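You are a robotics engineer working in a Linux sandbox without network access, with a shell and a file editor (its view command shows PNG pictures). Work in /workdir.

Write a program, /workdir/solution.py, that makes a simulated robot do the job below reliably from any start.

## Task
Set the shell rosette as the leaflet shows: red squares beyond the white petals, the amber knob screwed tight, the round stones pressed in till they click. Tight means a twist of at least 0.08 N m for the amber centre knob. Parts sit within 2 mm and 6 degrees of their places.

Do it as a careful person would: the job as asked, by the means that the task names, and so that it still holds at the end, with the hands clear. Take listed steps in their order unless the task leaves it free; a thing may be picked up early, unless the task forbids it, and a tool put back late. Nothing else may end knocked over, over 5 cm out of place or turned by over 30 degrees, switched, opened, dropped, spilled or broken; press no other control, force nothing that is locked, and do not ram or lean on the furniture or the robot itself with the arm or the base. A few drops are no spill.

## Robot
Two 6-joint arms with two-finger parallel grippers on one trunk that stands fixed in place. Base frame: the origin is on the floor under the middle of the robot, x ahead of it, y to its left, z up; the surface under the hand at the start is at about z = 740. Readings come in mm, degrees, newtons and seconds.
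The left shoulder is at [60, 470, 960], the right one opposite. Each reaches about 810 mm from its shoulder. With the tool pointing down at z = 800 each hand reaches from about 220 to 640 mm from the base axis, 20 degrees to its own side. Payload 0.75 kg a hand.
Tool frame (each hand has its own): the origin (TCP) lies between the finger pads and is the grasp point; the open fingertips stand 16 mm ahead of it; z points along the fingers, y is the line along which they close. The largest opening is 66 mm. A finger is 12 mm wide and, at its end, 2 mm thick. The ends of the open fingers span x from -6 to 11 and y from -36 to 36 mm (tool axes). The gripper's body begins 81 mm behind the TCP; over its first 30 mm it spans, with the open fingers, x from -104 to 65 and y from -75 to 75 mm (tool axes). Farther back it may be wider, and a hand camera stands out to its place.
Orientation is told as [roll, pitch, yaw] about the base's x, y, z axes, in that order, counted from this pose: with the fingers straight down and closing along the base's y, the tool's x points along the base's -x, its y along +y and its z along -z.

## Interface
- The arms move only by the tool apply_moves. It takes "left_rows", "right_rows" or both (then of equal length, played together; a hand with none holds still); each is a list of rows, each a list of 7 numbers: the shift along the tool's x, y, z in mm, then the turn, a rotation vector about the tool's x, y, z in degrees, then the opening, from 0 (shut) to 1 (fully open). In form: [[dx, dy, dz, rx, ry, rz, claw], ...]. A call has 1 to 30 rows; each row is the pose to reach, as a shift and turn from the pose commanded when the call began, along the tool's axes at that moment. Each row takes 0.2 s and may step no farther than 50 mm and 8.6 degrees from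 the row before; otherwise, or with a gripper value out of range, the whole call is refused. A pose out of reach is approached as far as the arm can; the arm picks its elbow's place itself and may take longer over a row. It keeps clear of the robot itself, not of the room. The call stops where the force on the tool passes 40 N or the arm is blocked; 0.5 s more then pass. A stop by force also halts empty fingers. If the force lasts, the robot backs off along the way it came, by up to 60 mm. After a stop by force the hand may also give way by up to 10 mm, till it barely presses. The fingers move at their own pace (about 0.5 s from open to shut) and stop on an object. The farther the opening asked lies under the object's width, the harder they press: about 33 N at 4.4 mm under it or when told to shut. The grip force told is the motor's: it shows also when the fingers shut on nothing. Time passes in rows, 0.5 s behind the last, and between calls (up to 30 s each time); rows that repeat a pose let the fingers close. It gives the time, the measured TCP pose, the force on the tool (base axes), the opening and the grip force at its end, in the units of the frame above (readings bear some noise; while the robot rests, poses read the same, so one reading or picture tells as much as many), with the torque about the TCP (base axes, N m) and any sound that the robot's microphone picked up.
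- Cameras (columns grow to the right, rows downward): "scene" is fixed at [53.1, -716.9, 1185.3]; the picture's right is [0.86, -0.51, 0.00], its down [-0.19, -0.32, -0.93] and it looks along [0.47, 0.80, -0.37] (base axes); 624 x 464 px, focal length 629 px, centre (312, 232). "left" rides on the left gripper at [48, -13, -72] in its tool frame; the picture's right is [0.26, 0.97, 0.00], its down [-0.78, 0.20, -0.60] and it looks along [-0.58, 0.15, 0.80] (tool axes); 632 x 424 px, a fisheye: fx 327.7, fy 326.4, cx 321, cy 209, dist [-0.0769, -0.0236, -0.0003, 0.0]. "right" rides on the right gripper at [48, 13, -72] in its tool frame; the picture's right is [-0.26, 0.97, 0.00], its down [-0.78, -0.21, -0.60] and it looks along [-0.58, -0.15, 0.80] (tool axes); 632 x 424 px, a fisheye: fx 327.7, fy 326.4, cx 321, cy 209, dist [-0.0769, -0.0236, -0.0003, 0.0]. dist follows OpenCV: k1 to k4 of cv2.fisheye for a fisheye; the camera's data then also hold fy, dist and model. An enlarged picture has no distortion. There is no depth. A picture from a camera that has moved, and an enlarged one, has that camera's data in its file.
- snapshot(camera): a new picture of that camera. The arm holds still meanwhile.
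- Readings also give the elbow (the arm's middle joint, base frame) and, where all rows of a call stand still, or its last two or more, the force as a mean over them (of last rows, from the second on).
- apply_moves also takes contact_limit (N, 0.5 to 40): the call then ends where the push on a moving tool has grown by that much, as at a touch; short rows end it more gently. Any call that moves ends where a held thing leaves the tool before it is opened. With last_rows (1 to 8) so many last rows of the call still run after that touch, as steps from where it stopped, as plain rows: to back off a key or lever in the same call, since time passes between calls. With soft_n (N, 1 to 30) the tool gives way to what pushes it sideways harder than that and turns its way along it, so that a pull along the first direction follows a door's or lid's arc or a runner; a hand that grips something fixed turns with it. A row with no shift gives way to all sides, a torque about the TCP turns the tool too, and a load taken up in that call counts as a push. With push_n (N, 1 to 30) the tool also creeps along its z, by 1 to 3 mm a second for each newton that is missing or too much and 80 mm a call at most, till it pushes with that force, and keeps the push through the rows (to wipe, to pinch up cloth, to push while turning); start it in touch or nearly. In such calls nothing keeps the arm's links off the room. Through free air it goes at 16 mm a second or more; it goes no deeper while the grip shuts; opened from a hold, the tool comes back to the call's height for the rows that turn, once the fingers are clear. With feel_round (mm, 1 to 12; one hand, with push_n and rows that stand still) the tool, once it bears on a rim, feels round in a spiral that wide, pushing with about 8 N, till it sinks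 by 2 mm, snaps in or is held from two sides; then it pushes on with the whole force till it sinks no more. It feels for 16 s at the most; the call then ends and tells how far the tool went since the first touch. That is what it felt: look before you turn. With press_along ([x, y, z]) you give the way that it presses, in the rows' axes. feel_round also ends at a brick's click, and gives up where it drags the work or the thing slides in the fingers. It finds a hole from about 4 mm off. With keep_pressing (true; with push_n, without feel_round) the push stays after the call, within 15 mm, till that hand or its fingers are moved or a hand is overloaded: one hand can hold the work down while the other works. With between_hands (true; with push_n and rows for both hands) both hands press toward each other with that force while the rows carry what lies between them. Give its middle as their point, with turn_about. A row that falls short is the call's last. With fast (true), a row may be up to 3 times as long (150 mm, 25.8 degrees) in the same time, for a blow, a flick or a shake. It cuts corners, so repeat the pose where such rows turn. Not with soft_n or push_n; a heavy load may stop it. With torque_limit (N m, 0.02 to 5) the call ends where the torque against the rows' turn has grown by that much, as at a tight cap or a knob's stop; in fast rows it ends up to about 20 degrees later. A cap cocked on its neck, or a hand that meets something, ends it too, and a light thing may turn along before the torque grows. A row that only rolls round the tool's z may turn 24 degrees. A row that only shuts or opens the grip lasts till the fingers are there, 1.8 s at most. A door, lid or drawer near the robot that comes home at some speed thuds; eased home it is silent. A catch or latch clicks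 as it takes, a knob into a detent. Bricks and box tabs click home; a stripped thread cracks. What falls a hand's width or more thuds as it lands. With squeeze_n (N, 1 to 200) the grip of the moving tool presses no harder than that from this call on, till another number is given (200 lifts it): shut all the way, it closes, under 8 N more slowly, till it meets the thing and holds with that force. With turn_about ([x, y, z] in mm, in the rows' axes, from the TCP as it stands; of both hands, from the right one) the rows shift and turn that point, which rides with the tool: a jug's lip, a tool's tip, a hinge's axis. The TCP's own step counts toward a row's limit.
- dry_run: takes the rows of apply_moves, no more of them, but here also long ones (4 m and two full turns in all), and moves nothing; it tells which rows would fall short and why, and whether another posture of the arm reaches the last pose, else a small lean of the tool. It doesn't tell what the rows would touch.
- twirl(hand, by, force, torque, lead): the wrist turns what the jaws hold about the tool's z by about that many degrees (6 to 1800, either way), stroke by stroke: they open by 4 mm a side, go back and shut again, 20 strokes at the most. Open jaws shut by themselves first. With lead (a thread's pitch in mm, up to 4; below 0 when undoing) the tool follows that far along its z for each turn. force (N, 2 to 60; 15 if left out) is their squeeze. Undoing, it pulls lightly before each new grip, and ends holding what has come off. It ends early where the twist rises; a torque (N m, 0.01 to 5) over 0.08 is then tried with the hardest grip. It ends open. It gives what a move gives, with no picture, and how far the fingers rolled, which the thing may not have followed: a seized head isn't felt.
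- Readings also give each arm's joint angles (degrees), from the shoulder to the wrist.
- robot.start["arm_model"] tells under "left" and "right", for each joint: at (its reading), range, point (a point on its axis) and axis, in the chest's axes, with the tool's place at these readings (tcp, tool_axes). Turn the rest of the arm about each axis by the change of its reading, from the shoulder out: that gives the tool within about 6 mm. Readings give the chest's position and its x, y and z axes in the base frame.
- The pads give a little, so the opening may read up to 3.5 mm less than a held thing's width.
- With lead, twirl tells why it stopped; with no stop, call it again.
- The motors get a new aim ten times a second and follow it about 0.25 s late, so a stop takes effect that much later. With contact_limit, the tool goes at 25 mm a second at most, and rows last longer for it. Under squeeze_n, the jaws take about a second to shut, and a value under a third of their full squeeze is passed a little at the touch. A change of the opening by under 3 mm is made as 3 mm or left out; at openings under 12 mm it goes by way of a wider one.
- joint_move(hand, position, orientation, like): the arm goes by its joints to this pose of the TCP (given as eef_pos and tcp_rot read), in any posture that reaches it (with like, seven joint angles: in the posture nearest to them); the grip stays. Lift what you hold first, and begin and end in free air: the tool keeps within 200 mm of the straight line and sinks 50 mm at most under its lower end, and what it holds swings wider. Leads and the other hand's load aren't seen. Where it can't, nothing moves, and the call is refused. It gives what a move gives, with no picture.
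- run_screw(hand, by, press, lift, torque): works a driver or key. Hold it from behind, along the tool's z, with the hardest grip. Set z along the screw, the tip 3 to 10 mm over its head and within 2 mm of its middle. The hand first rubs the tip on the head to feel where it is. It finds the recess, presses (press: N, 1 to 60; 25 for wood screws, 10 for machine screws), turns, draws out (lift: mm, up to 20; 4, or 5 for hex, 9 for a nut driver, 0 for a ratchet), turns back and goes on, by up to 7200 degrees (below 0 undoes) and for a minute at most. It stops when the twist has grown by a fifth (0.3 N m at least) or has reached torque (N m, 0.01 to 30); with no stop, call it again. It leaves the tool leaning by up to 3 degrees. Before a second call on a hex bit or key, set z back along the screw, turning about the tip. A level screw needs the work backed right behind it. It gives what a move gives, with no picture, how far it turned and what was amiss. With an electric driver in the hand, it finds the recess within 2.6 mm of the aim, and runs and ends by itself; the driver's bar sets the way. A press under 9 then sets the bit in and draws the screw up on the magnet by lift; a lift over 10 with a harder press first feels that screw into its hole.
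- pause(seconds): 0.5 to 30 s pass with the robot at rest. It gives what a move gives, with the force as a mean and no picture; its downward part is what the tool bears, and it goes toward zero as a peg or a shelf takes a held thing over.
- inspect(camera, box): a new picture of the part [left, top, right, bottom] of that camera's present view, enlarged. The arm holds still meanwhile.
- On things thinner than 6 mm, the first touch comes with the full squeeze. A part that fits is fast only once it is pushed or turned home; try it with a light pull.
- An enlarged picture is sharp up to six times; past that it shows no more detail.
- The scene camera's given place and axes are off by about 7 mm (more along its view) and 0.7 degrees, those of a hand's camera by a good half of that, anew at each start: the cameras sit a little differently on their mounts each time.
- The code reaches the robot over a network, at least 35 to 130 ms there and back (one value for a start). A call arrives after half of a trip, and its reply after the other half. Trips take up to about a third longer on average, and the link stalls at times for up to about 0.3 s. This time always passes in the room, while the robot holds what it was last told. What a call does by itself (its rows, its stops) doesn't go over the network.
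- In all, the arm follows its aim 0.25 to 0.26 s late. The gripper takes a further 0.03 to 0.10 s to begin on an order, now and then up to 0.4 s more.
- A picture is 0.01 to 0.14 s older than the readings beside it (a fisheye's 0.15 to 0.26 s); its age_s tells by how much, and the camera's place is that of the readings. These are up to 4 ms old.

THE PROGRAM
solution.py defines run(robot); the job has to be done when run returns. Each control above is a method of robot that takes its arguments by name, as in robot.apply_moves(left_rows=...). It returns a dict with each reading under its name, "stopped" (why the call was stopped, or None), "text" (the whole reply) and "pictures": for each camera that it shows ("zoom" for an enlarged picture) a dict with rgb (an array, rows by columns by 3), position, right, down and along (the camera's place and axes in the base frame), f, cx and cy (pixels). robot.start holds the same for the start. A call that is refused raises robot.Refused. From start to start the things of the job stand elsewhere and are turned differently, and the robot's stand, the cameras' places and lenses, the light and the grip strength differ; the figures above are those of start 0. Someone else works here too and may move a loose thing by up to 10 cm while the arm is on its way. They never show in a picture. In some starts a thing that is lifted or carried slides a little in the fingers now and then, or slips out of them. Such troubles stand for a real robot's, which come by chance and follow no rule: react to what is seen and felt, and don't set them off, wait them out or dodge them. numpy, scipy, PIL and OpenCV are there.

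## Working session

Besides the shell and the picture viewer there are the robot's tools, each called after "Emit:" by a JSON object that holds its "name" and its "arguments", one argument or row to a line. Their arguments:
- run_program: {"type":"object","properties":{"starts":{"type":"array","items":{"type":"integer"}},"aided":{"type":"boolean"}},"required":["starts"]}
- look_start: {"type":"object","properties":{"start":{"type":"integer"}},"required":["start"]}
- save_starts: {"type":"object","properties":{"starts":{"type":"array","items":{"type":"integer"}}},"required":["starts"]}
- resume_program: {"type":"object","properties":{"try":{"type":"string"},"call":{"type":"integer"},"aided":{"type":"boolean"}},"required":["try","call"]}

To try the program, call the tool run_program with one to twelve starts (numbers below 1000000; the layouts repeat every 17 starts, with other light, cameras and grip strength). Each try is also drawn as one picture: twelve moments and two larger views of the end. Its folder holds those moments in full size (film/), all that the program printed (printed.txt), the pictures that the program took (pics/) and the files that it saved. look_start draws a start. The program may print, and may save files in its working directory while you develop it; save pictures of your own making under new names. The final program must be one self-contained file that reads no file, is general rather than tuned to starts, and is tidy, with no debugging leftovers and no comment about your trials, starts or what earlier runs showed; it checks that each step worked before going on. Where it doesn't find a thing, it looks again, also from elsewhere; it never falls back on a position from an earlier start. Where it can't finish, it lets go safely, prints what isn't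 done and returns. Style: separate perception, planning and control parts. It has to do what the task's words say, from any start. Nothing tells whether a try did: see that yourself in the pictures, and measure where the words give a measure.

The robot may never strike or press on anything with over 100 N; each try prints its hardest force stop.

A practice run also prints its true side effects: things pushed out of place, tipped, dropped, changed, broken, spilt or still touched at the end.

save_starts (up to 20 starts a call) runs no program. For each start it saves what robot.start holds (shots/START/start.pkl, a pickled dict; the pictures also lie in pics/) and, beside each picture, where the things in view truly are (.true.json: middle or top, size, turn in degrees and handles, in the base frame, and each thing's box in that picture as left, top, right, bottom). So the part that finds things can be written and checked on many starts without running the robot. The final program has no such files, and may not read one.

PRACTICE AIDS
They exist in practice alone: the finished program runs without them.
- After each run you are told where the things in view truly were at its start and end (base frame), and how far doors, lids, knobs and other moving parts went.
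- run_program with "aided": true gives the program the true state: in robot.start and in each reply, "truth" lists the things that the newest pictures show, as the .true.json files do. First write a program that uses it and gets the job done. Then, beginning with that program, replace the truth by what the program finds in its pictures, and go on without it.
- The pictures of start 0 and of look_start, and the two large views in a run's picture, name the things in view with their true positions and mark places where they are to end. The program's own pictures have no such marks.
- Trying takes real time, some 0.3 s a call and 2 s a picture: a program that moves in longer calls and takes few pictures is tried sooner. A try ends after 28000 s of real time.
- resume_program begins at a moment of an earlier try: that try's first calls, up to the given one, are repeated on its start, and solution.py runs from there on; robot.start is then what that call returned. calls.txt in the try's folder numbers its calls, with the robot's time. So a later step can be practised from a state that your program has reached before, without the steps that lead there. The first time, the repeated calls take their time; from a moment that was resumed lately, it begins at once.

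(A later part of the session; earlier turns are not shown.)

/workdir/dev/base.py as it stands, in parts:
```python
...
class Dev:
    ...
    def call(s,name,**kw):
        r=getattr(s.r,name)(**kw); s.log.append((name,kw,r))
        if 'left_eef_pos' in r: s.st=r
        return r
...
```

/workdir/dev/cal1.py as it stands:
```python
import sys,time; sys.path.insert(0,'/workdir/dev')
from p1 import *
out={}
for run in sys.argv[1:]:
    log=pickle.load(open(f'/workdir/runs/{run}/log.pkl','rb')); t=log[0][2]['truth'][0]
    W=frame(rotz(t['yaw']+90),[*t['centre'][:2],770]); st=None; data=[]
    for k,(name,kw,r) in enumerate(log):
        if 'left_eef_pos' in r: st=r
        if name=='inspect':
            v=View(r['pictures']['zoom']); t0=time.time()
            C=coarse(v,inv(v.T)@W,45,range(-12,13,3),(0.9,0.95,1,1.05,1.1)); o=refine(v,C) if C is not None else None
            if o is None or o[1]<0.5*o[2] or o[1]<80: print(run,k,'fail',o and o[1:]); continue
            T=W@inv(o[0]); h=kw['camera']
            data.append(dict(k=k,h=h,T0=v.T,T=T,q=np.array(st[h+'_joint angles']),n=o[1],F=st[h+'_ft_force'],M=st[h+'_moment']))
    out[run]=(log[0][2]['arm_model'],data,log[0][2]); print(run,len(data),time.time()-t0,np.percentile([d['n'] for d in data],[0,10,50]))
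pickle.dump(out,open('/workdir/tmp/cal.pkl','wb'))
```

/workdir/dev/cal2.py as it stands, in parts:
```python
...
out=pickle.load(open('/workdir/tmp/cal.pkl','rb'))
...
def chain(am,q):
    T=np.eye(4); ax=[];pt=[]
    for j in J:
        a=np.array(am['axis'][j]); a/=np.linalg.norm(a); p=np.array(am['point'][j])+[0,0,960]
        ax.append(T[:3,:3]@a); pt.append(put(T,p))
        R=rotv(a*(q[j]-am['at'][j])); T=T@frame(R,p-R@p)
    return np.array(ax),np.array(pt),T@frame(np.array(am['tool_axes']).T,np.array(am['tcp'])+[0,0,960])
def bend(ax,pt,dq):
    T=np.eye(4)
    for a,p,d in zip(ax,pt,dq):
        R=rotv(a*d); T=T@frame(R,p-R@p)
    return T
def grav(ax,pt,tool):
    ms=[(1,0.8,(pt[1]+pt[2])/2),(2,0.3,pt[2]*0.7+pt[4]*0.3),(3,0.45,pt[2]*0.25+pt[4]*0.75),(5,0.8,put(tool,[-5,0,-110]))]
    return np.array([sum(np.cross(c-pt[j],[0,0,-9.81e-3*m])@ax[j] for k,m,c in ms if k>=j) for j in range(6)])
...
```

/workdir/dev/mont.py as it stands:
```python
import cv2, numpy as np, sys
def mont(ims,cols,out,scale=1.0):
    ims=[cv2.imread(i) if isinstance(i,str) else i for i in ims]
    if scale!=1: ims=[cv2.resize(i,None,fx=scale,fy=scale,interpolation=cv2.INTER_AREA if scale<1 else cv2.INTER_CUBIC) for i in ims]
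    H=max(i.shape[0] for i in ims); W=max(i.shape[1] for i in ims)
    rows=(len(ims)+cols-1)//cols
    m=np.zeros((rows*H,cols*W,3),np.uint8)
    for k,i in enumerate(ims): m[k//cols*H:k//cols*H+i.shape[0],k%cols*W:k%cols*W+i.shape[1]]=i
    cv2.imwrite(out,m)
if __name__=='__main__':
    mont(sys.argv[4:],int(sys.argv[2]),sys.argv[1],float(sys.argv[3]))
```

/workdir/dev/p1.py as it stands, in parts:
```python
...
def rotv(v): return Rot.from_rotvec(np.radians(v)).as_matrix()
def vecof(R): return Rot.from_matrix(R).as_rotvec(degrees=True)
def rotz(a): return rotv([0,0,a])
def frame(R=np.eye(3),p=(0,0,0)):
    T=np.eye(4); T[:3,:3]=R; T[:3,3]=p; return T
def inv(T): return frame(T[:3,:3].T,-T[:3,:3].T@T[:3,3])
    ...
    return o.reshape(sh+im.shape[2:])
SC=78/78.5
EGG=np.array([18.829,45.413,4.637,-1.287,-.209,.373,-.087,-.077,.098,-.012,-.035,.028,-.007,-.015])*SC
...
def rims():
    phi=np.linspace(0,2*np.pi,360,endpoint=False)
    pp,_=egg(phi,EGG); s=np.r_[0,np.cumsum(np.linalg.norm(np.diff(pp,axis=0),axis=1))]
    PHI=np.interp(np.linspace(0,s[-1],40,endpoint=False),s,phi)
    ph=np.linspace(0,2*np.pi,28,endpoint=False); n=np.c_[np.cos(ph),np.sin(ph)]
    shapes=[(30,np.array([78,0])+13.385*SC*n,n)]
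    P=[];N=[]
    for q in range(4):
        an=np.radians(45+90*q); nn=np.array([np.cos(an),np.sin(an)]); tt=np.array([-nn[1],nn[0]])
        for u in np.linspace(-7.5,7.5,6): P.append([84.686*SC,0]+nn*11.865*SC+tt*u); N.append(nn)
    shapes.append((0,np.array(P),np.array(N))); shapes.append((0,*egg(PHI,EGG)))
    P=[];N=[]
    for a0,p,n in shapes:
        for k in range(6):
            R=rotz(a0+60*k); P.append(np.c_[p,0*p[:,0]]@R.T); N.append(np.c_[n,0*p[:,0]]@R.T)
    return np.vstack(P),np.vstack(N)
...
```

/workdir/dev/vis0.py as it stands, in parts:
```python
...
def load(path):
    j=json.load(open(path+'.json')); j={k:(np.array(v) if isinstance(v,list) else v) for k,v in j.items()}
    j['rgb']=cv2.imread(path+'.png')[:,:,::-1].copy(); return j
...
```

```bash
cd /workdir; cat > tmp/t.py <<'EOF'
import sys; sys.path.insert(0,'/workdir/dev')
src=open('/workdir/dev/cal2.py').read().split("for run,(AM")[0]; exec(src)
for run,(AM,data,st) in out.items():
  for h in ('left','right'):
    D=[d for d in data if d['h']==h]; am=AM[h]
    for d in D: d['ax'],d['pt'],d['tool']=chain(am,d['q']); d['g']=grav(d['ax'],d['pt'],d['tool'])
    u=lambda v:v/np.linalg.norm(v)
    def err(x,d):
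        dq=x[:6]+np.r_[0,x[12:17]]*d['g']
        T=bend(d['ax'],d['pt'],dq)@d['T0']@frame(rotv(x[9:12]),x[6:9]); T[:3,3]+=x[17:20]
        T[:3,3]+=x[20]*u(d['pt'][2]-d['pt'][1])+x[21]*u(d['pt'][4]-d['pt'][2])+x[22]*d['ax'][1]+x[23]*d['ax'][4]
        Tt=d['T'].copy(); Tt[:3,3]=Tt[:3,3]+x[24]*0.01*(Tt[:3,3]-np.r_[st['truth'][0]['centre'][:2],770])
        Tt[:3,3]+=x[25]*0.01*Tt[:3,2]*np.linalg.norm(Tt[:3,3]-np.r_[st['truth'][0]['centre'][:2],770])
        return np.r_[Tt[:3,3]-T[:3,3],vecof(d['T'][:3,:3]@T[:3,:3].T)]
    print(run,h)
    e=1e-4
    for name,sig in (('links',np.r_[[5]*6,[8]*3,[.5]*3,[e]*5,[10]*3,[10]*4,e,e]),('scale',np.r_[[5]*6,[8]*3,[.5]*3,[e]*5,[10]*3,[e]*4,3,e]),('focal',np.r_[[5]*6,[8]*3,[.5]*3,[e]*5,[10]*3,[e]*4,3,3])):
        r=least_squares(lambda x:np.r_[np.concatenate([err(x,d)*[2,2,2,15,15,15] for d in D]),x/sig],np.zeros(26),loss='soft_l1')
        E=np.array([err(r.x,d) for d in D]); print('  ',name,r.x[:12],r.x[17:],'\n      rms',E.std(0))
EOF
python3 tmp/t.py
```

```text
005_start0 left
   links [ 0.62  0.03  0.33 -0.66  0.35 -0.45 -3.19 -3.09 -3.38 -0.07 -0.    0.03] [-1.92 12.7   0.21  7.19  7.02 -0.46 -0.43 -0.   -0.  ] 
      rms [0.22 0.21 0.32 0.05 0.07 0.05]
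   scale [ 0.68  0.04  0.33 -0.65  0.34 -0.38 -2.87 -0.34 -4.92 -0.07  0.    0.07] [ 7.55  2.21 -4.06  0.   -0.   -0.   -0.   -2.29 -0.  ] 
      rms [0.24 0.23 0.35 0.05 0.07 0.05]
   focal [ 0.68  0.04  0.32 -0.65  0.34 -0.38 -2.87 -0.33 -5.04 -0.07  0.    0.07] [ 7.54  2.21 -4.08  0.   -0.   -0.   -0.   -2.31 -0.06] 
      rms [0.23 0.24 0.35 0.05 0.07 0.05]
005_start0 right
   links [ 1.37  0.15 -0.13 -5.68 -0.39  1.74 -0.37 -1.83 15.47 -0.1   0.   -0.01] [-15.98  -5.62  -1.44   7.22   7.23   0.07   0.04  -0.     0.  ] 
      rms [0.13 0.12 0.18 0.06 0.06 0.03]
   scale [ 1.35  0.14 -0.13 -5.68 -0.39  1.73 -0.34  0.87 13.47 -0.1   0.01 -0.01] [-5.75  6.24 -5.89 -0.    0.    0.    0.   -2.34  0.  ] 
      rms [0.13 0.12 0.18 0.06 0.06 0.03]
   focal [ 1.36  0.14 -0.13 -5.68 -0.38  1.73 -0.34  0.86 13.71 -0.1   0.01 -0.01] [-5.77  6.19 -5.83 -0.    0.   -0.    0.   -2.28  0.12] 
      rms [0.12 0.12 0.18 0.06 0.06 0.03]
005_start10 left
   links [ 0.    0.11  0.04 -0.76  0.44  0.59  2.72  0.56  1.87 -0.46 -0.1  -0.09] [-9.07  9.91 -0.47  7.34  7.35 -0.19 -0.72 -0.   -0.  ] 
      rms [0.23 0.19 0.22 0.04 0.06 0.04]
   scale [ 0.08  0.19 -0.05 -0.75  0.43  0.62  2.86  3.2   0.19 -0.47 -0.05 -0.1 ] [ 0.64  0.51 -4.45  0.   -0.   -0.   -0.   -2.29 -0.  ] 
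      rms [0.27 0.2  0.35 0.04 0.06 0.04]
   focal [ 0.08  0.2  -0.05 -0.75  0.43  0.62  2.85  3.22  0.03 -0.47 -0.05 -0.1 ] [ 0.61  0.5  -4.49  0.   -0.   -0.   -0.   -2.32 -0.08] 
      rms [0.27 0.2  0.35 0.04 0.06 0.04]
005_start10 right
   links [ 0.76  0.32 -0.14 -3.71 -0.31  0.67  2.41 -2.58  0.03 -0.65  0.16  0.17] [-12.97  -7.76  -2.5    7.52   5.98  -1.45   1.95  -0.     0.  ] 
      rms [0.31 0.19 0.37 0.08 0.06 0.05]
   scale [ 0.88  0.26 -0.07 -3.7  -0.31  0.76  2.27  0.29 -1.53 -0.68  0.12  0.13] [-2.76  3.96 -6.49  0.   -0.    0.    0.   -2.28  0.  ] 
      rms [0.24 0.24 0.84 0.08 0.06 0.05]
   focal [ 0.89  0.28 -0.09 -3.7  -0.3   0.78  2.32  0.18 -0.48 -0.68  0.12  0.13] [-2.87  3.52 -6.   -0.    0.    0.    0.   -1.94  0.55] 
      rms [0.24 0.25 0.81 0.08 0.06 0.05]
005_start15 left
   links [ 0.36  0.    0.18 -2.13 -0.57  1.29  1.69 -4.11 -4.65  0.16 -0.02 -0.04] [-14.15  10.79  -1.08   7.66   7.13  -0.62  -0.3   -0.    -0.  ] 
      rms [0.19 0.19 0.23 0.06 0.07 0.03]
   scale [ 0.41  0.02  0.16 -2.13 -0.57  1.33  1.76 -1.32 -6.05  0.14 -0.   -0.03] [-3.83 -1.78 -5.15  0.   -0.   -0.   -0.   -2.41 -0.  ] 
      rms [0.19 0.2  0.25 0.06 0.07 0.03]
   focal [ 0.4   0.02  0.16 -2.13 -0.57  1.32  1.75 -1.31 -6.34  0.14 -0.   -0.03] [-3.82 -1.83 -5.2   0.   -0.   -0.   -0.   -2.47 -0.13] 
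      rms [0.19 0.2  0.25 0.06 0.07 0.03]
005_start15 right
   links [ 0.78  0.23 -0.47 -1.45 -0.03  0.67 -2.88 -4.52  1.64 -0.35  0.03  0.05] [-12.09 -12.18  -2.13   7.91   7.5   -0.49   0.03  -0.     0.  ] 
      rms [0.14 0.13 0.16 0.03 0.04 0.01]
   scale [ 0.75  0.24 -0.48 -1.45 -0.03  0.65 -2.67 -1.66 -0.09 -0.35  0.04  0.05] [-0.55 -1.65 -6.53  0.   -0.   -0.   -0.   -2.52  0.  ] 
      rms [0.15 0.14 0.16 0.03 0.04 0.01]
   focal [ 0.75  0.24 -0.48 -1.45 -0.03  0.65 -2.68 -1.68 -0.01 -0.35  0.04  0.05] [-0.56 -1.65 -6.5   0.   -0.   -0.   -0.   -2.5   0.04] 
      rms [0.15 0.14 0.16 0.03 0.04 0.01]
```

```bash
cd /workdir; sed -i 's|^SC=78/78.5|SC=76/78.5|; s|np.array(\[78,0\])+13.385|np.array([76,0])+13.385|' dev/p1.py; python3 dev/cal1.py 005_start0 005_start10 005_start15 004_start5 2>&1 | grep -v fail | tail -5
cat > tmp/t.py <<'EOF'
import sys; sys.path.insert(0,'/workdir/dev')
from p1 import *
from mont import mont
ims=[]
for run,k in (('005_start0',None),('005_start10',None),('005_start15',None)):
    log=pickle.load(open(f'/workdir/runs/{run}/log.pkl','rb'))
    for h in ('left','right'):
        im=log[0][2]['pictures'][h]['rgb'][90:230,170:480,::-1].copy(); im[::20,::20]=255
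        ims.append(im)
mont(ims,2,'/workdir/tmp/a.png',1.5)
EOF
python3 tmp/t.py
```

```text
005_start0 51 0.19631576538085938 [258. 301. 383.]
005_start10 51 0.2218611240386963 [279. 310. 405.]
005_start15 63 0.19673681259155273 [215.  301.2 416. ]
004_start5 10 0.17234277725219727 [121.  159.7 255. ]
```

View /workdir/tmp/a.png

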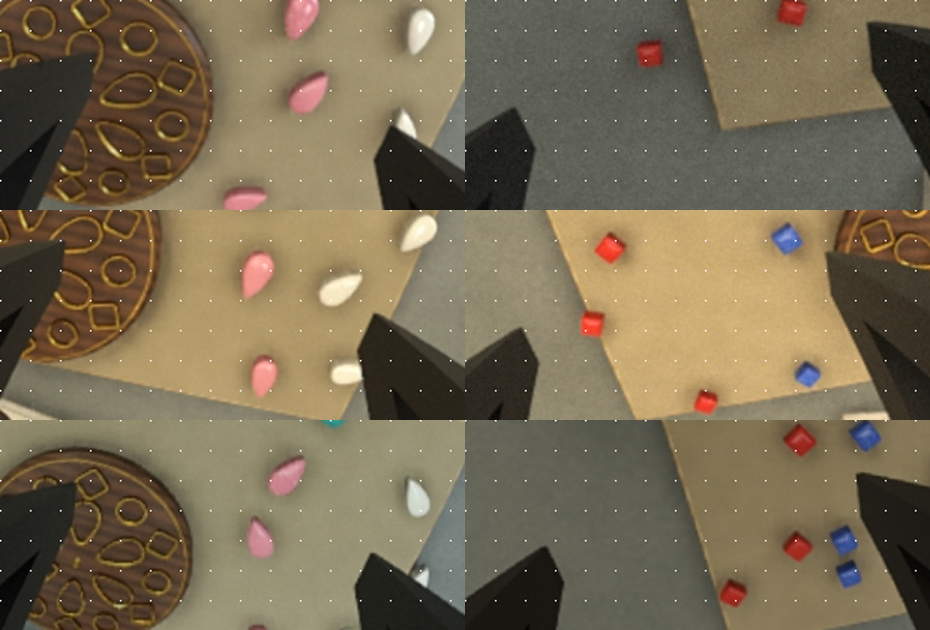

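```bash
cd /workdir; cat > dev/kin.py <<'EOF'
from p1 import *
DOWN=np.diag([-1.,1.,-1.])
def rot_of(rpy): return Rot.from_euler('xyz',rpy,degrees=True).as_matrix()@DOWN
def rx(a): return rotv([a,0,0])
def ry(a): return rotv([0,a,0])
def down(yaw=0,tilt=0): return rotz(yaw)@DOWN@ry(tilt)
FL=ry(-90)@DOWN
class Kin:
    def __init__(s,am,chest):
        P=np.array(am['point'])+chest; s.sh=P[1]; s.l1=np.linalg.norm(P[3]-P[1]); s.l2=np.linalg.norm(P[5]-P[3]); s.l3=np.linalg.norm(np.array(am['tcp'])+chest-P[5])
        e=P[3]-P[1]; s.off=np.degrees(np.arctan2(np.hypot(*e[:2]),e[2]))-am['at'][1]
        s.sg=np.sign(am['axis'][0][2])
    def fk(s,q):
        a,b=np.radians([q[1]+s.off,q[1]+q[2]])
        w=s.sh+rotz(q[0])@[s.l1*np.sin(a)+s.l2*np.sin(b),0,s.l1*np.cos(a)+s.l2*np.cos(b)]
        R=rotz(q[0])@ry(q[1]+q[2]-90)@rx(q[3])@ry(q[4])@rx(q[5])@FL
        return frame(R,w+s.l3*R[:,2])
    def ik(s,T):
        w=T[:3,3]-s.l3*T[:3,2]-s.sh; r=np.hypot(*w[:2]); d=min(np.linalg.norm(w),s.l1+s.l2-0.01)
        q0=np.degrees(np.arctan2(w[1],w[0]))
        a=np.arctan2(r,w[2])-np.arccos((s.l1**2+d*d-s.l2**2)/(2*s.l1*d)); b=np.arctan2(r,w[2])+np.arccos((s.l2**2+d*d-s.l1**2)/(2*s.l2*d))
        q1=np.degrees(a)-s.off; q2=np.degrees(b)-q1
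        M=(rotz(q0)@ry(q1+q2-90)).T@T[:3,:3]@FL.T
        return np.r_[q0,q1,q2,np.degrees([np.arctan2(M[1,0],-M[2,0]),np.arccos(np.clip(M[0,0],-1,1)),np.arctan2(M[0,1],M[0,2])])]
def reading(r,h): return frame(rot_of(r[h+'_tcp_rot']),r[h+'_eef_pos'])
EOF
python3 - <<'EOF'
import sys; sys.path.insert(0,'/workdir/dev')
from kin import *
np.set_printoptions(precision=2,suppress=True,linewidth=170)
log=pickle.load(open('/workdir/runs/005_start0/log.pkl','rb'))
for h in ('left','right'):
    K=Kin(log[0][2]['arm_model'][h],np.array([0,0,960])); print(K.l1,K.l2,K.l3,K.off,K.sh,K.sg)
    E=np.array([K.ik(reading(r,h))*[K.sg,1,1,K.sg,1,K.sg]-np.delete(r[h+'_joint angles'],2) for n,k,r in log if h+'_eef_pos' in r]); print(E.mean(0),E.std(0),np.abs(E).max(0))
EOF
cat > solution.py <<'EOF'
import sys,os
sys.path.insert(0,'/workdir/dev')
from base import Dev
from kin import *
def run(robot):
    d=Dev(robot); h='left'; K=Kin(robot.start['arm_model'][h],np.array([0,0,960]))
    rng=np.random.default_rng(0)
    d.call('joint_move',hand=h,position=[420,150,900],orientation=[0,0,0])
    cmd=[frame(DOWN,[420,150,900])]; rec=[]
    def to(T,hold=2,tag=''):
        D=inv(cmd[0])@T; v=D[:3,3]; w=vecof(D[:3,:3]); n=int(max(1,np.ceil(np.linalg.norm(v)/25),np.ceil(np.linalg.norm(w)/8)))
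        rows=[[*map(float,v*i/n),*map(float,w*i/n),1] for i in range(1,n+1)]; rows+=[rows[-1]]*hold
        r=d.call('apply_moves',**{h+'_rows':rows}); cmd[0]=T
        rec.append((tag,r['time'],K.ik(T),K.ik(reading(r,h)),r[h+'_ft_force'],T,reading(r,h)))
    to(cmd[0]); to(cmd[0])
    for base in (frame(down(-30,0),[450,130,830]),frame(down(-40,-25),[470,60,840])):
        to(base,tag='base'); q=K.ik(base)
        for j in range(6):
            for s in [0.1*k for k in (1,2,3,4,6,8,12,10,8,6,4,2,0,-2,-4,-8,-6,-4,-2,0)]:
                qq=q.copy(); qq[j]+=s*(1 if j<3 else 1.5); to(K.fk(qq),tag=f'j{j}',hold=1)
        for k in range(30):
            to(K.fk(q+rng.normal(0,0.6,6)),tag='rand',hold=1)
            if k%5==0:
                for i in range(3): to(cmd[0],tag='rest',hold=4)
    pickle.dump(rec,open('rec.pkl','wb'))
EOF
```

```text
305.8443067967753 299.92942503195644 199.71374514539536 11.233236535456111 [ 60. 470. 960.] -1.0
[-0.    0.    0.01 -0.01 -0.03  0.04] [0.04 0.05 0.04 0.08 0.05 0.09] [0.11 0.1  0.12 0.44 0.16 0.48]
305.889833109896 299.89764920719205 199.81513956655033 11.231958051937019 [  60. -470.  960.] 1.0
[ 0.01  0.01  0.01 -0.01 -0.05  0.06] [0.04 0.04 0.05 0.07 0.05 0.09] [0.1  0.11 0.24 0.29 0.15 0.35]
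```

Emit:
{"name": "run_program", "arguments": {
  "starts": [5]
}}

```text
start 5: the program ran to its end; ended at 383 s after 341 calls; force stops 0; side effects: none; picture: runs/006_start5/film.png
truly, at the start (base frame, mm): round plaque middle [480.0, 127.0, 764.0], turned -90.0 degrees; white shell petal middle [455.0, 376.0, 757.0], turned 55.0 degrees; red square stone middle [519.0, -145.0, 757.0], turned 8.0 degrees; pink shell petal middle [359.0, 319.0, 757.0], turned -100.0 degrees; blue square stone middle [440.0, -74.0, 757.0], turned 56.0 degrees; white shell petal middle [360.0, 390.0, 757.0], turned 144.0 degrees; red square stone middle [399.0, -170.0, 757.0], turned -31.0 degrees; pink shell petal middle [552.0, 335.0, 757.0], turned -144.0 degrees; blue square stone middle [556.0, -65.0, 757.0], turned -150.0 degrees; white shell petal middle [613.0, 355.0, 747.0], turned 88.0 degrees; red square stone middle [555.0, -175.0, 757.0], turned 123.0 degrees; pink shell petal middle [465.0, 307.0, 757.0], turned 175.0 degrees; blue square stone middle [460.0, -26.0, 757.0], turned -28.0 degrees; teal round stone middle [265.0, 299.0, 747.0], turned 27.0 degrees; teal round stone middle [267.0, 217.0, 747.0], turned 124.0 degrees; teal round stone middle [269.0, 171.0, 752.0], turned 177.0 degrees
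truly, at the end (base frame, mm): round plaque middle [480.0, 127.0, 764.0], turned -90.0 degrees; white shell petal middle [455.0, 376.0, 757.0], turned 55.0 degrees; red square stone middle [519.0, -145.0, 757.0], turned 8.0 degrees; pink shell petal middle [359.0, 319.0, 757.0], turned -100.0 degrees; blue square stone middle [440.0, -74.0, 757.0], turned 56.0 degrees; white shell petal middle [360.0, 390.0, 757.0], turned 144.0 degrees; red square stone middle [399.0, -170.0, 757.0], turned -31.0 degrees; pink shell petal middle [552.0, 335.0, 757.0], turned -144.0 degrees; blue square stone middle [556.0, -65.0, 757.0], turned -150.0 degrees; white shell petal middle [613.0, 355.0, 747.0], turned 88.0 degrees; red square stone middle [555.0, -175.0, 757.0], turned 123.0 degrees; pink shell petal middle [465.0, 307.0, 757.0], turned 175.0 degrees; blue square stone middle [460.0, -26.0, 757.0], turned -28.0 degrees; teal round stone middle [265.0, 299.0, 747.0], turned 27.0 degrees; teal round stone middle [267.0, 217.0, 747.0], turned 124.0 degrees; teal round stone middle [269.0, 171.0, 752.0], turned 177.0 degrees
```

```bash
cd /workdir; python3 - <<'EOF'
import sys; sys.path.insert(0,'/workdir/dev')
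from kin import *
np.set_printoptions(precision=2,suppress=True,linewidth=170)
rec=pickle.load(open('/workdir/runs/006_start5/rec.pkl','rb'))
H=150; W=1500
im=np.full((6*H,W,3),255,np.uint8)
C=np.array([r[2] for r in rec]); Q=np.array([r[3] for r in rec])
n=len(rec)//2+1
for j in range(6):
    b=C[2,j]
    for i in range(2,n-1):
        for A,col in ((C,(0,0,255)),(Q,(255,0,0))):
            cv2.line(im,(int(i*W/n),int(j*H+H/2-(A[i,j]-b)*35)),(int((i+1)*W/n),int(j*H+H/2-(A[i+1,j]-b)*35)),col,1)
    cv2.line(im,(0,j*H),(W,j*H),(0,0,0),1)
cv2.imwrite('/workdir/tmp/a.png',im)
for a,b in ((3,n),(n+1,len(rec))):
    E=(C-Q)[a:b]; dq=np.diff(Q,axis=0)[a-1:b-1]
    for j in range(6):
        up=dq[:,j]>0.15; dn=dq[:,j]<-0.15
        print(j,'up %.3f+-%.3f dn %.3f+-%.3f'%(E[up,j].mean(),E[up,j].std(),E[dn,j].mean(),E[dn,j].std()))
for r in rec[123:140]: print(r[0],r[1],r[2]-r[3],r[6][:3,3])
EOF
```

```text
0 up 0.117+-0.079 dn -0.202+-0.089
1 up -0.567+-0.075 dn nan+-nan
2 up -0.242+-0.234 dn -0.623+-0.333
3 up 0.085+-0.141 dn -0.228+-0.171
4 up 0.104+-0.228 dn 0.095+-0.223
5 up 0.138+-0.206 dn -0.151+-0.160
0 up 0.095+-0.081 dn -0.161+-0.116
1 up -0.475+-0.061 dn -2.608+-0.000
2 up -0.196+-0.321 dn -0.792+-0.230
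3 up -0.023+-0.264 dn -0.030+-0.268
4 up -0.011+-0.272 dn -0.080+-0.240
5 up -0.037+-0.279 dn 0.020+-0.323
rand 133.1 [ 0.16 -1.3  -0.16  0.06 -0.08  0.5 ] [445.6 132.8 816.4]
rest 134.7 [ 0.16 -1.27 -0.27  0.06 -0.    0.5 ] [445.4 133.  816.2]
rest 136.4 [ 0.18 -1.27 -0.31 -0.04  0.01  0.56] [445.4 133.2 816. ]
rest 138.1 [ 0.18 -1.25 -0.36 -0.04  0.05  0.56] [445.3 133.3 815.9]
rand 139.1 [ 0.22 -0.58 -1.21 -0.24  0.23  0.15] [448.4 135.9 815.9]
rand 140.2 [ 0.06 -1.35 -1.05 -0.09  0.13  0.03] [438.3 121.4 817.6]
rand 141.2 [ 0.12 -0.57 -0.41  0.16 -0.01 -0.15] [449.6 134.6 817.7]
rand 142.2 [ 0.21 -1.07 -0.82 -0.33  0.14 -0.1 ] [449.  133.9 818.1]
rand 143.3 [-0.26 -1.3  -0.3   0.23  0.38 -0.  ] [445.8 129.9 818.4]
rest 144.9 [-0.22 -1.27 -0.4   0.23  0.43  0.04] [445.4 129.8 818.3]
rest 146.6 [-0.21 -1.31 -0.33  0.25  0.31  0.04] [445.2 129.8 818.2]
rest 148.3 [-0.2  -1.29 -0.39  0.25  0.35  0.05] [445.  129.8 818.1]
rand 149.3 [ 0.03 -1.22  0.05 -0.03 -0.16  0.2 ] [447.2 131.3 817.7]
rand 150.4 [ 0.2  -0.68 -0.32 -0.09  0.28  0.22] [447.7 138.8 817.5]
rand 151.4 [ 0.11 -0.57 -0.3  -0.15  0.13 -0.21] [450.2 138.9 815.4]
rand 152.5 [-0.18 -1.15 -0.22  0.2   0.1  -0.21] [444.5 128.6 815.2]
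rand 153.7 [ 0.17 -2.17  0.12 -0.21  0.16  0.03] [440.6 132.8 812.5]<stdin>:20: RuntimeWarning: Mean of empty slice.
numpy/_core/_methods.py:144: RuntimeWarning: invalid value encountered in scalar divide
  ret = ret.dtype.type(ret / rcount)
numpy/_core/_methods.py:222: RuntimeWarning: Degrees of freedom <= 0 for slice
  ret = _var(a, axis=axis, dtype=dtype, out=out, ddof=ddof,
numpy/_core/_methods.py:180: RuntimeWarning: invalid value encountered in divide
  arrmean = um.true_divide(arrmean, div, out=arrmean,
numpy/_core/_methods.py:214: RuntimeWarning: invalid value encountered in scalar divide
  ret = ret.dtype.type(ret / rcount)
```

View /workdir/tmp/a.png

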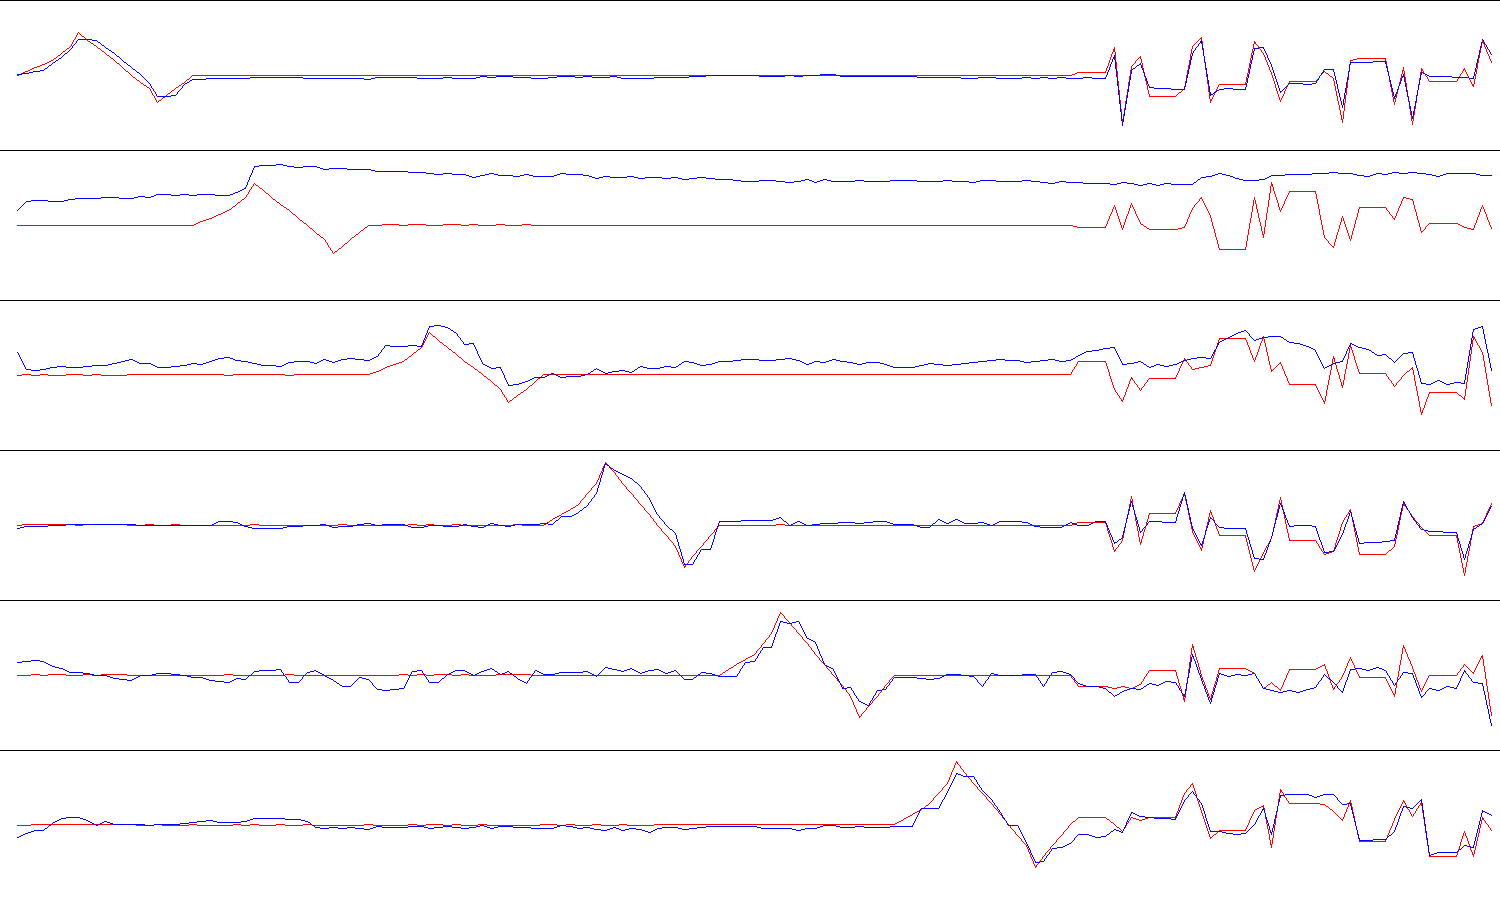

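```bash
cd /workdir; cat >> dev/kin.py <<'EOF'
def axes(K,q):
    R=rotz(q[0]); a=np.radians(q[1]+K.off); el=K.sh+R@[K.l1*np.sin(a),0,K.l1*np.cos(a)]
    R2=R@ry(q[1]+q[2]-90); w=el+R2[:,0]*K.l2; R3=R2@rx(q[3]); R4=R3@ry(q[4])
    return np.array([[0,0,1],R[:,1],R[:,1],R2[:,0],R3[:,1],R4[:,0]]),np.array([K.sh,K.sh,el,w,w,w])
def torques(K,q,F,M):
    a,p=axes(K,q); t=K.fk(q)[:3,3]
    return (a*(np.cross(t-p,F)*1e-3+M)).sum(1)
EOF
cat > solution.py <<'EOF'
import sys,os
sys.path.insert(0,'/workdir/dev')
from base import Dev
from kin import *
def run(robot):
  d=Dev(robot); rec=[]; rng=np.random.default_rng(0)
  for h,sg in (('left',1),('right',-1)):
    K=Kin(robot.start['arm_model'][h],np.array([0,0,960]))
    d.call('joint_move',hand='right' if h=='left' else 'left',position=[280,-sg*400,950],orientation=[0,0,0])
    d.call('joint_move',hand=h,position=[350,sg*200,900],orientation=[0,0,0])
    cmd=[frame(DOWN,[350,sg*200,900])]
    def to(T,hold=2,tag='',step=25):
        D=inv(cmd[0])@T; v=D[:3,3]; w=vecof(D[:3,:3]); n=int(max(1,np.ceil(np.linalg.norm(v)/step),np.ceil(np.linalg.norm(w)/8)))
        rows=[[*map(float,v*i/n),*map(float,w*i/n),1] for i in range(1,n+1)]; rows+=[rows[-1]]*hold
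        r=d.call('apply_moves',**{h+'_rows':rows}); cmd[0]=T
        rec.append((h,tag,r['time'],K.ik(T),K.ik(reading(r,h)),r.get(h+'_mean force',r[h+'_ft_force']),r[h+'_moment'],[k for k in r if 'reach' in k],r['stopped']))
    for base in (frame(down(-30*sg,0),[350,sg*200,850]),frame(down(-30*sg,0),[420,sg*60,850]),frame(down(-40*sg,-25),[440,sg*20,850]),frame(down(-10*sg,0),[330,sg*380,850])):
        to(base,tag='base'); q=K.ik(base)
        for k in range(25):
            to(K.fk(q+rng.normal(0,1,6)*[1,2,2,1.5,1.5,1.5]),tag='rand',hold=3,step=8)
  pickle.dump((rec,robot.start['arm_model']),open('rec.pkl','wb'))
EOF
```

```text
(no output)
```

Emit:
{"name": "run_program", "arguments": {
  "starts": [2,7],
  "aided": true
}}

```text
start 2: the program ran to its end; ended at 430 s after 212 calls; force stops 0; side effects: none; picture: runs/007_start2/film.png
truly, at the start (base frame, mm): round plaque middle [556.0, -1.0, 764.0], turned -96.0 degrees; white shell petal middle [514.0, 261.0, 757.0], turned 43.0 degrees; red square stone middle [530.0, -224.0, 757.0], turned -68.0 degrees; pink shell petal middle [443.0, 192.0, 757.0], turned 26.0 degrees; blue square stone middle [459.0, -204.0, 757.0], turned -87.0 degrees; white shell petal middle [410.0, 271.0, 757.0], turned 69.0 degrees; red square stone middle [406.0, -276.0, 757.0], turned 113.0 degrees; pink shell petal middle [610.0, 243.0, 757.0], turned 163.0 degrees; blue square stone middle [568.0, -179.0, 757.0], turned -44.0 degrees; white shell petal middle [609.0, 326.0, 757.0], turned 86.0 degrees; red square stone middle [587.0, -275.0, 757.0], turned 87.0 degrees; pink shell petal middle [515.0, 207.0, 757.0], turned 175.0 degrees; blue square stone middle [505.0, -183.0, 757.0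], turned 34.0 degrees; teal round stone middle [386.0, 184.0, 757.0], turned -163.0 degrees; teal round stone middle [312.0, 152.0, 750.0], turned 97.0 degrees; teal round stone middle [387.0, 135.0, 757.0], turned 63.0 degrees
truly, at the end (base frame, mm): round plaque middle [556.0, -1.0, 764.0], turned -96.0 degrees; white shell petal middle [514.0, 261.0, 757.0], turned 43.0 degrees; red square stone middle [530.0, -224.0, 757.0], turned -68.0 degrees; pink shell petal middle [443.0, 192.0, 757.0], turned 26.0 degrees; blue square stone middle [459.0, -204.0, 757.0], turned -87.0 degrees; white shell petal middle [410.0, 271.0, 757.0], turned 69.0 degrees; red square stone middle [406.0, -276.0, 757.0], turned 113.0 degrees; pink shell petal middle [610.0, 243.0, 757.0], turned 163.0 degrees; blue square stone middle [568.0, -179.0, 757.0], turned -44.0 degrees; white shell petal middle [609.0, 326.0, 757.0], turned 86.0 degrees; red square stone middle [587.0, -275.0, 757.0], turned 87.0 degrees; pink shell petal middle [515.0, 207.0, 757.0], turned 175.0 degrees; blue square stone middle [505.0, -183.0, 757.0], turned 34.0 degrees; teal round stone middle [386.0, 184.0, 757.0], turned -163.0 degrees; teal round stone middle [312.0, 152.0, 750.0], turned 97.0 degrees; teal round stone middle [387.0, 135.0, 757.0], turned 63.0 degrees

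start 7: the program ran to its end; ended at 427 s after 212 calls; force stops 0; side effects: none; picture: runs/007_start7/film.png
truly, at the start (base frame, mm): round plaque middle [537.0, 50.0, 764.0], turned -87.0 degrees; white shell petal middle [488.0, 292.0, 757.0], turned 67.0 degrees; red square stone middle [488.0, -203.0, 757.0], turned -33.0 degrees; pink shell petal middle [421.0, 183.0, 757.0], turned -121.0 degrees; blue square stone middle [426.0, -157.0, 757.0], turned -58.0 degrees; white shell petal middle [429.0, 325.0, 757.0], turned 175.0 degrees; red square stone middle [453.0, -264.0, 757.0], turned 74.0 degrees; pink shell petal middle [633.0, 211.0, 757.0], turned -69.0 degrees; blue square stone middle [618.0, -172.0, 757.0], turned -59.0 degrees; white shell petal middle [618.0, 347.0, 757.0], turned -122.0 degrees; red square stone middle [617.0, -253.0, 757.0], turned 80.0 degrees; pink shell petal middle [512.0, 190.0, 757.0], turned 163.0 degrees; blue square stone middle [564.0, -171.0, 757.0], turned 20.0 degrees; teal round stone middle [369.0, 140.0, 757.0], turned -135.0 degrees; teal round stone middle [320.0, 112.0, 747.0], turned 93.0 degrees; teal round stone middle [374.0, 96.0, 757.0], turned -87.0 degrees
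truly, at the end (base frame, mm): round plaque middle [537.0, 50.0, 764.0], turned -87.0 degrees; red square stone middle [488.0, -203.0, 757.0], turned -33.0 degrees; pink shell petal middle [421.0, 183.0, 757.0], turned -121.0 degrees; blue square stone middle [426.0, -157.0, 757.0], turned -58.0 degrees; white shell petal middle [429.0, 325.0, 757.0], turned 175.0 degrees; red square stone middle [453.0, -264.0, 757.0], turned 74.0 degrees; pink shell petal middle [633.0, 211.0, 757.0], turned -69.0 degrees; blue square stone middle [618.0, -172.0, 757.0], turned -59.0 degrees; white shell petal middle [618.0, 347.0, 757.0], turned -122.0 degrees; red square stone middle [617.0, -253.0, 757.0], turned 80.0 degrees; pink shell petal middle [512.0, 190.0, 757.0], turned 163.0 degrees; teal round stone middle [369.0, 140.0, 757.0], turned -135.0 degrees; teal round stone middle [320.0, 112.0, 747.0], turned 93.0 degrees; teal round stone middle [374.0, 96.0, 757.0], turned -87.0 degrees; teal round stone middle [377.0, 39.0, 757.0], turned -87.0 degrees; teal round stone middle [354.0, -4.0, 757.0], turned 16.0 degrees
```

```bash
cd /workdir; python3 - <<'EOF'
import sys; sys.path.insert(0,'/workdir/dev')
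from kin import *
np.set_printoptions(precision=2,suppress=True,linewidth=170)
for run in ('007_start2','007_start7'):
  rec,AM=pickle.load(open(f'/workdir/runs/{run}/rec.pkl','rb'))
  for h in ('left','right'):
    K=Kin(AM[h],np.array([0,0,960])); R=[r for r in rec if r[0]==h]
    bad=[i for i,r in enumerate(R) if r[7] or r[8]]; 
    if bad: R=R[:bad[0]]
    C=np.array([r[3] for r in R]); Q=np.array([r[4] for r in R]); tau=np.array([torques(K,r[4],np.array(r[5]),np.array(r[6])) for r in R])
    E=C-Q; dq=np.diff(Q,axis=0,prepend=Q[:1])
    # gravity levers
    lev=[]
    for q in Q:
        a,p=axes(K,q); T=K.fk(q); rr=lambda P:np.hypot(*(P-K.sh)[:2])
        lev.append([rr(p[2]),rr(p[3])-rr(p[2]),rr(T[:3,3])-rr(p[3]),1])
    lev=np.array(lev)/[1000,1000,1000,1]
    print(run,h,len(R))
    for j in range(6):
        A=np.c_[tau[:,j],lev] if j in (1,2,4) else np.c_[tau[:,j],lev[:,3]]
        x=np.linalg.lstsq(A,E[:,j],rcond=None)[0]
        up=dq[:,j]>0.3; dn=dq[:,j]<-0.3
        s=f' j{j} E~tau,lev {x} res {np.std(A@x-E[:,j]):.3f} | E up {np.median(E[up,j]):.2f}({E[up,j].std():.2f}) dn {np.median(E[dn,j]):.2f}({E[dn,j].std():.2f}) | tau up {np.median(tau[up,j]):.2f} dn {np.median(tau[dn,j]):.2f}'
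        if j in(1,2):
            s+=' | by base '+' '.join('%.2f/%.2f'%(np.median(E[k:k+26,j][up[k:k+26]]),np.median(E[k:k+26,j][dn[k:k+26]])) for k in range(0,len(R)-10,26))
        print(s)
EOF
```

```text
007_start2 left 104
 j0 E~tau,lev [-0.51 -0.02] res 0.111 | E up 0.15(0.10) dn -0.17(0.08) | tau up -0.24 dn 0.23
 j1 E~tau,lev [ -0.44   0.71 -10.14  -3.71   1.35] res 0.877 | E up -0.17(0.19) dn -2.72(0.49) | tau up 0.33 dn 0.68 | by base -0.15/-2.30 -0.31/-2.97 -0.30/-2.86 0.10/-1.69
 j2 E~tau,lev [-0.11  0.79 -2.38 -1.09  0.21] res 0.180 | E up 0.02(0.15) dn -0.51(0.18) | tau up -2.44 dn 2.61 | by base 0.04/-0.51 -0.09/-0.46 -0.03/-0.56 0.05/-0.56
 j3 E~tau,lev [-0.49 -0.01] res 0.182 | E up 0.12(0.13) dn -0.09(0.18) | tau up -0.02 dn 0.04
 j4 E~tau,lev [-0.01  0.38 -0.93 -0.99  0.12] res 0.229 | E up 0.09(0.16) dn -0.23(0.18) | tau up -0.29 dn 0.08
 j5 E~tau,lev [-1.51  0.03] res 0.236 | E up 0.09(0.24) dn -0.07(0.19) | tau up 0.00 dn 0.02
007_start2 right 104
 j0 E~tau,lev [-0.39  0.02] res 0.098 | E up 0.12(0.09) dn -0.09(0.07) | tau up -0.16 dn 0.15
 j1 E~tau,lev [ -0.27   3.68 -14.14  -5.4    1.7 ] res 0.835 | E up -0.14(0.18) dn -2.31(0.48) | tau up 0.36 dn 0.51 | by base -0.13/-2.27 -0.39/-2.90 -0.34/-2.81 -0.02/-1.74
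 j2 E~tau,lev [-0.11  1.89 -6.43 -1.46  0.99] res 0.239 | E up 0.07(0.22) dn -0.68(0.23) | tau up -3.00 dn 2.64 | by base 0.08/-0.75 -0.02/-0.55 -0.03/-0.77 0.22/-0.54
 j3 E~tau,lev [-0.95 -0.02] res 0.193 | E up 0.08(0.18) dn -0.17(0.17) | tau up -0.06 dn 0.07
 j4 E~tau,lev [-0.02 -0.76  1.9  -0.57 -0.36] res 0.244 | E up 0.09(0.24) dn -0.22(0.19) | tau up -0.10 dn -0.21
 j5 E~tau,lev [-1.    0.05] res 0.207 | E up 0.12(0.18) dn -0.04(0.22) | tau up -0.03 dn 0.01
007_start7 left 104
 j0 E~tau,lev [-0.4   0.02] res 0.130 | E up 0.14(0.10) dn -0.11(0.08) | tau up -0.19 dn 0.16
 j1 E~tau,lev [ -0.16   4.76 -20.88  -5.6    3.22] res 0.889 | E up -0.25(0.20) dn -2.65(0.52) | tau up 0.85 dn 0.49 | by base -0.21/-2.17 -0.45/-2.85 -0.42/-2.79 0.02/-1.58
 j2 E~tau,lev [-0.12  2.22 -5.59 -0.62  0.75] res 0.199 | E up 0.17(0.14) dn -0.69(0.17) | tau up -2.85 dn 3.35 | by base 0.17/-0.71 0.21/-0.60 0.14/-0.68 0.17/-0.67
 j3 E~tau,lev [-0.66 -0.05] res 0.191 | E up 0.06(0.17) dn -0.16(0.17) | tau up -0.01 dn 0.03
 j4 E~tau,lev [-0.03  0.77 -1.58 -2.25  0.22] res 0.265 | E up 0.12(0.21) dn -0.25(0.19) | tau up -0.52 dn 0.48
 j5 E~tau,lev [-0.91  0.05] res 0.245 | E up 0.13(0.23) dn -0.07(0.22) | tau up -0.00 dn 0.02
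007_start7 right 104
 j0 E~tau,lev [-0.43  0.02] res 0.107 | E up 0.14(0.09) dn -0.11(0.07) | tau up -0.16 dn 0.23
 j1 E~tau,lev [ -0.28   2.39 -12.8   -4.74   1.61] res 0.838 | E up -0.18(0.18) dn -2.33(0.49) | tau up -0.01 dn 0.51 | by base -0.16/-2.16 -0.35/-2.88 -0.35/-2.76 -0.05/-1.62
 j2 E~tau,lev [-0.11  2.61 -7.13 -1.63  1.01] res 0.201 | E up 0.05(0.16) dn -0.68(0.17) | tau up -3.07 dn 2.37 | by base 0.05/-0.86 0.04/-0.66 -0.09/-0.62 0.15/-0.70
 j3 E~tau,lev [-0.85 -0.02] res 0.191 | E up 0.09(0.17) dn -0.16(0.17) | tau up -0.04 dn 0.06
 j4 E~tau,lev [-0.02 -0.36  0.49 -1.38 -0.07] res 0.225 | E up 0.12(0.21) dn -0.20(0.17) | tau up -0.03 dn -0.20
 j5 E~tau,lev [-1.09  0.05] res 0.221 | E up 0.16(0.20) dn -0.05(0.21) | tau up -0.03 dn 0.04
```

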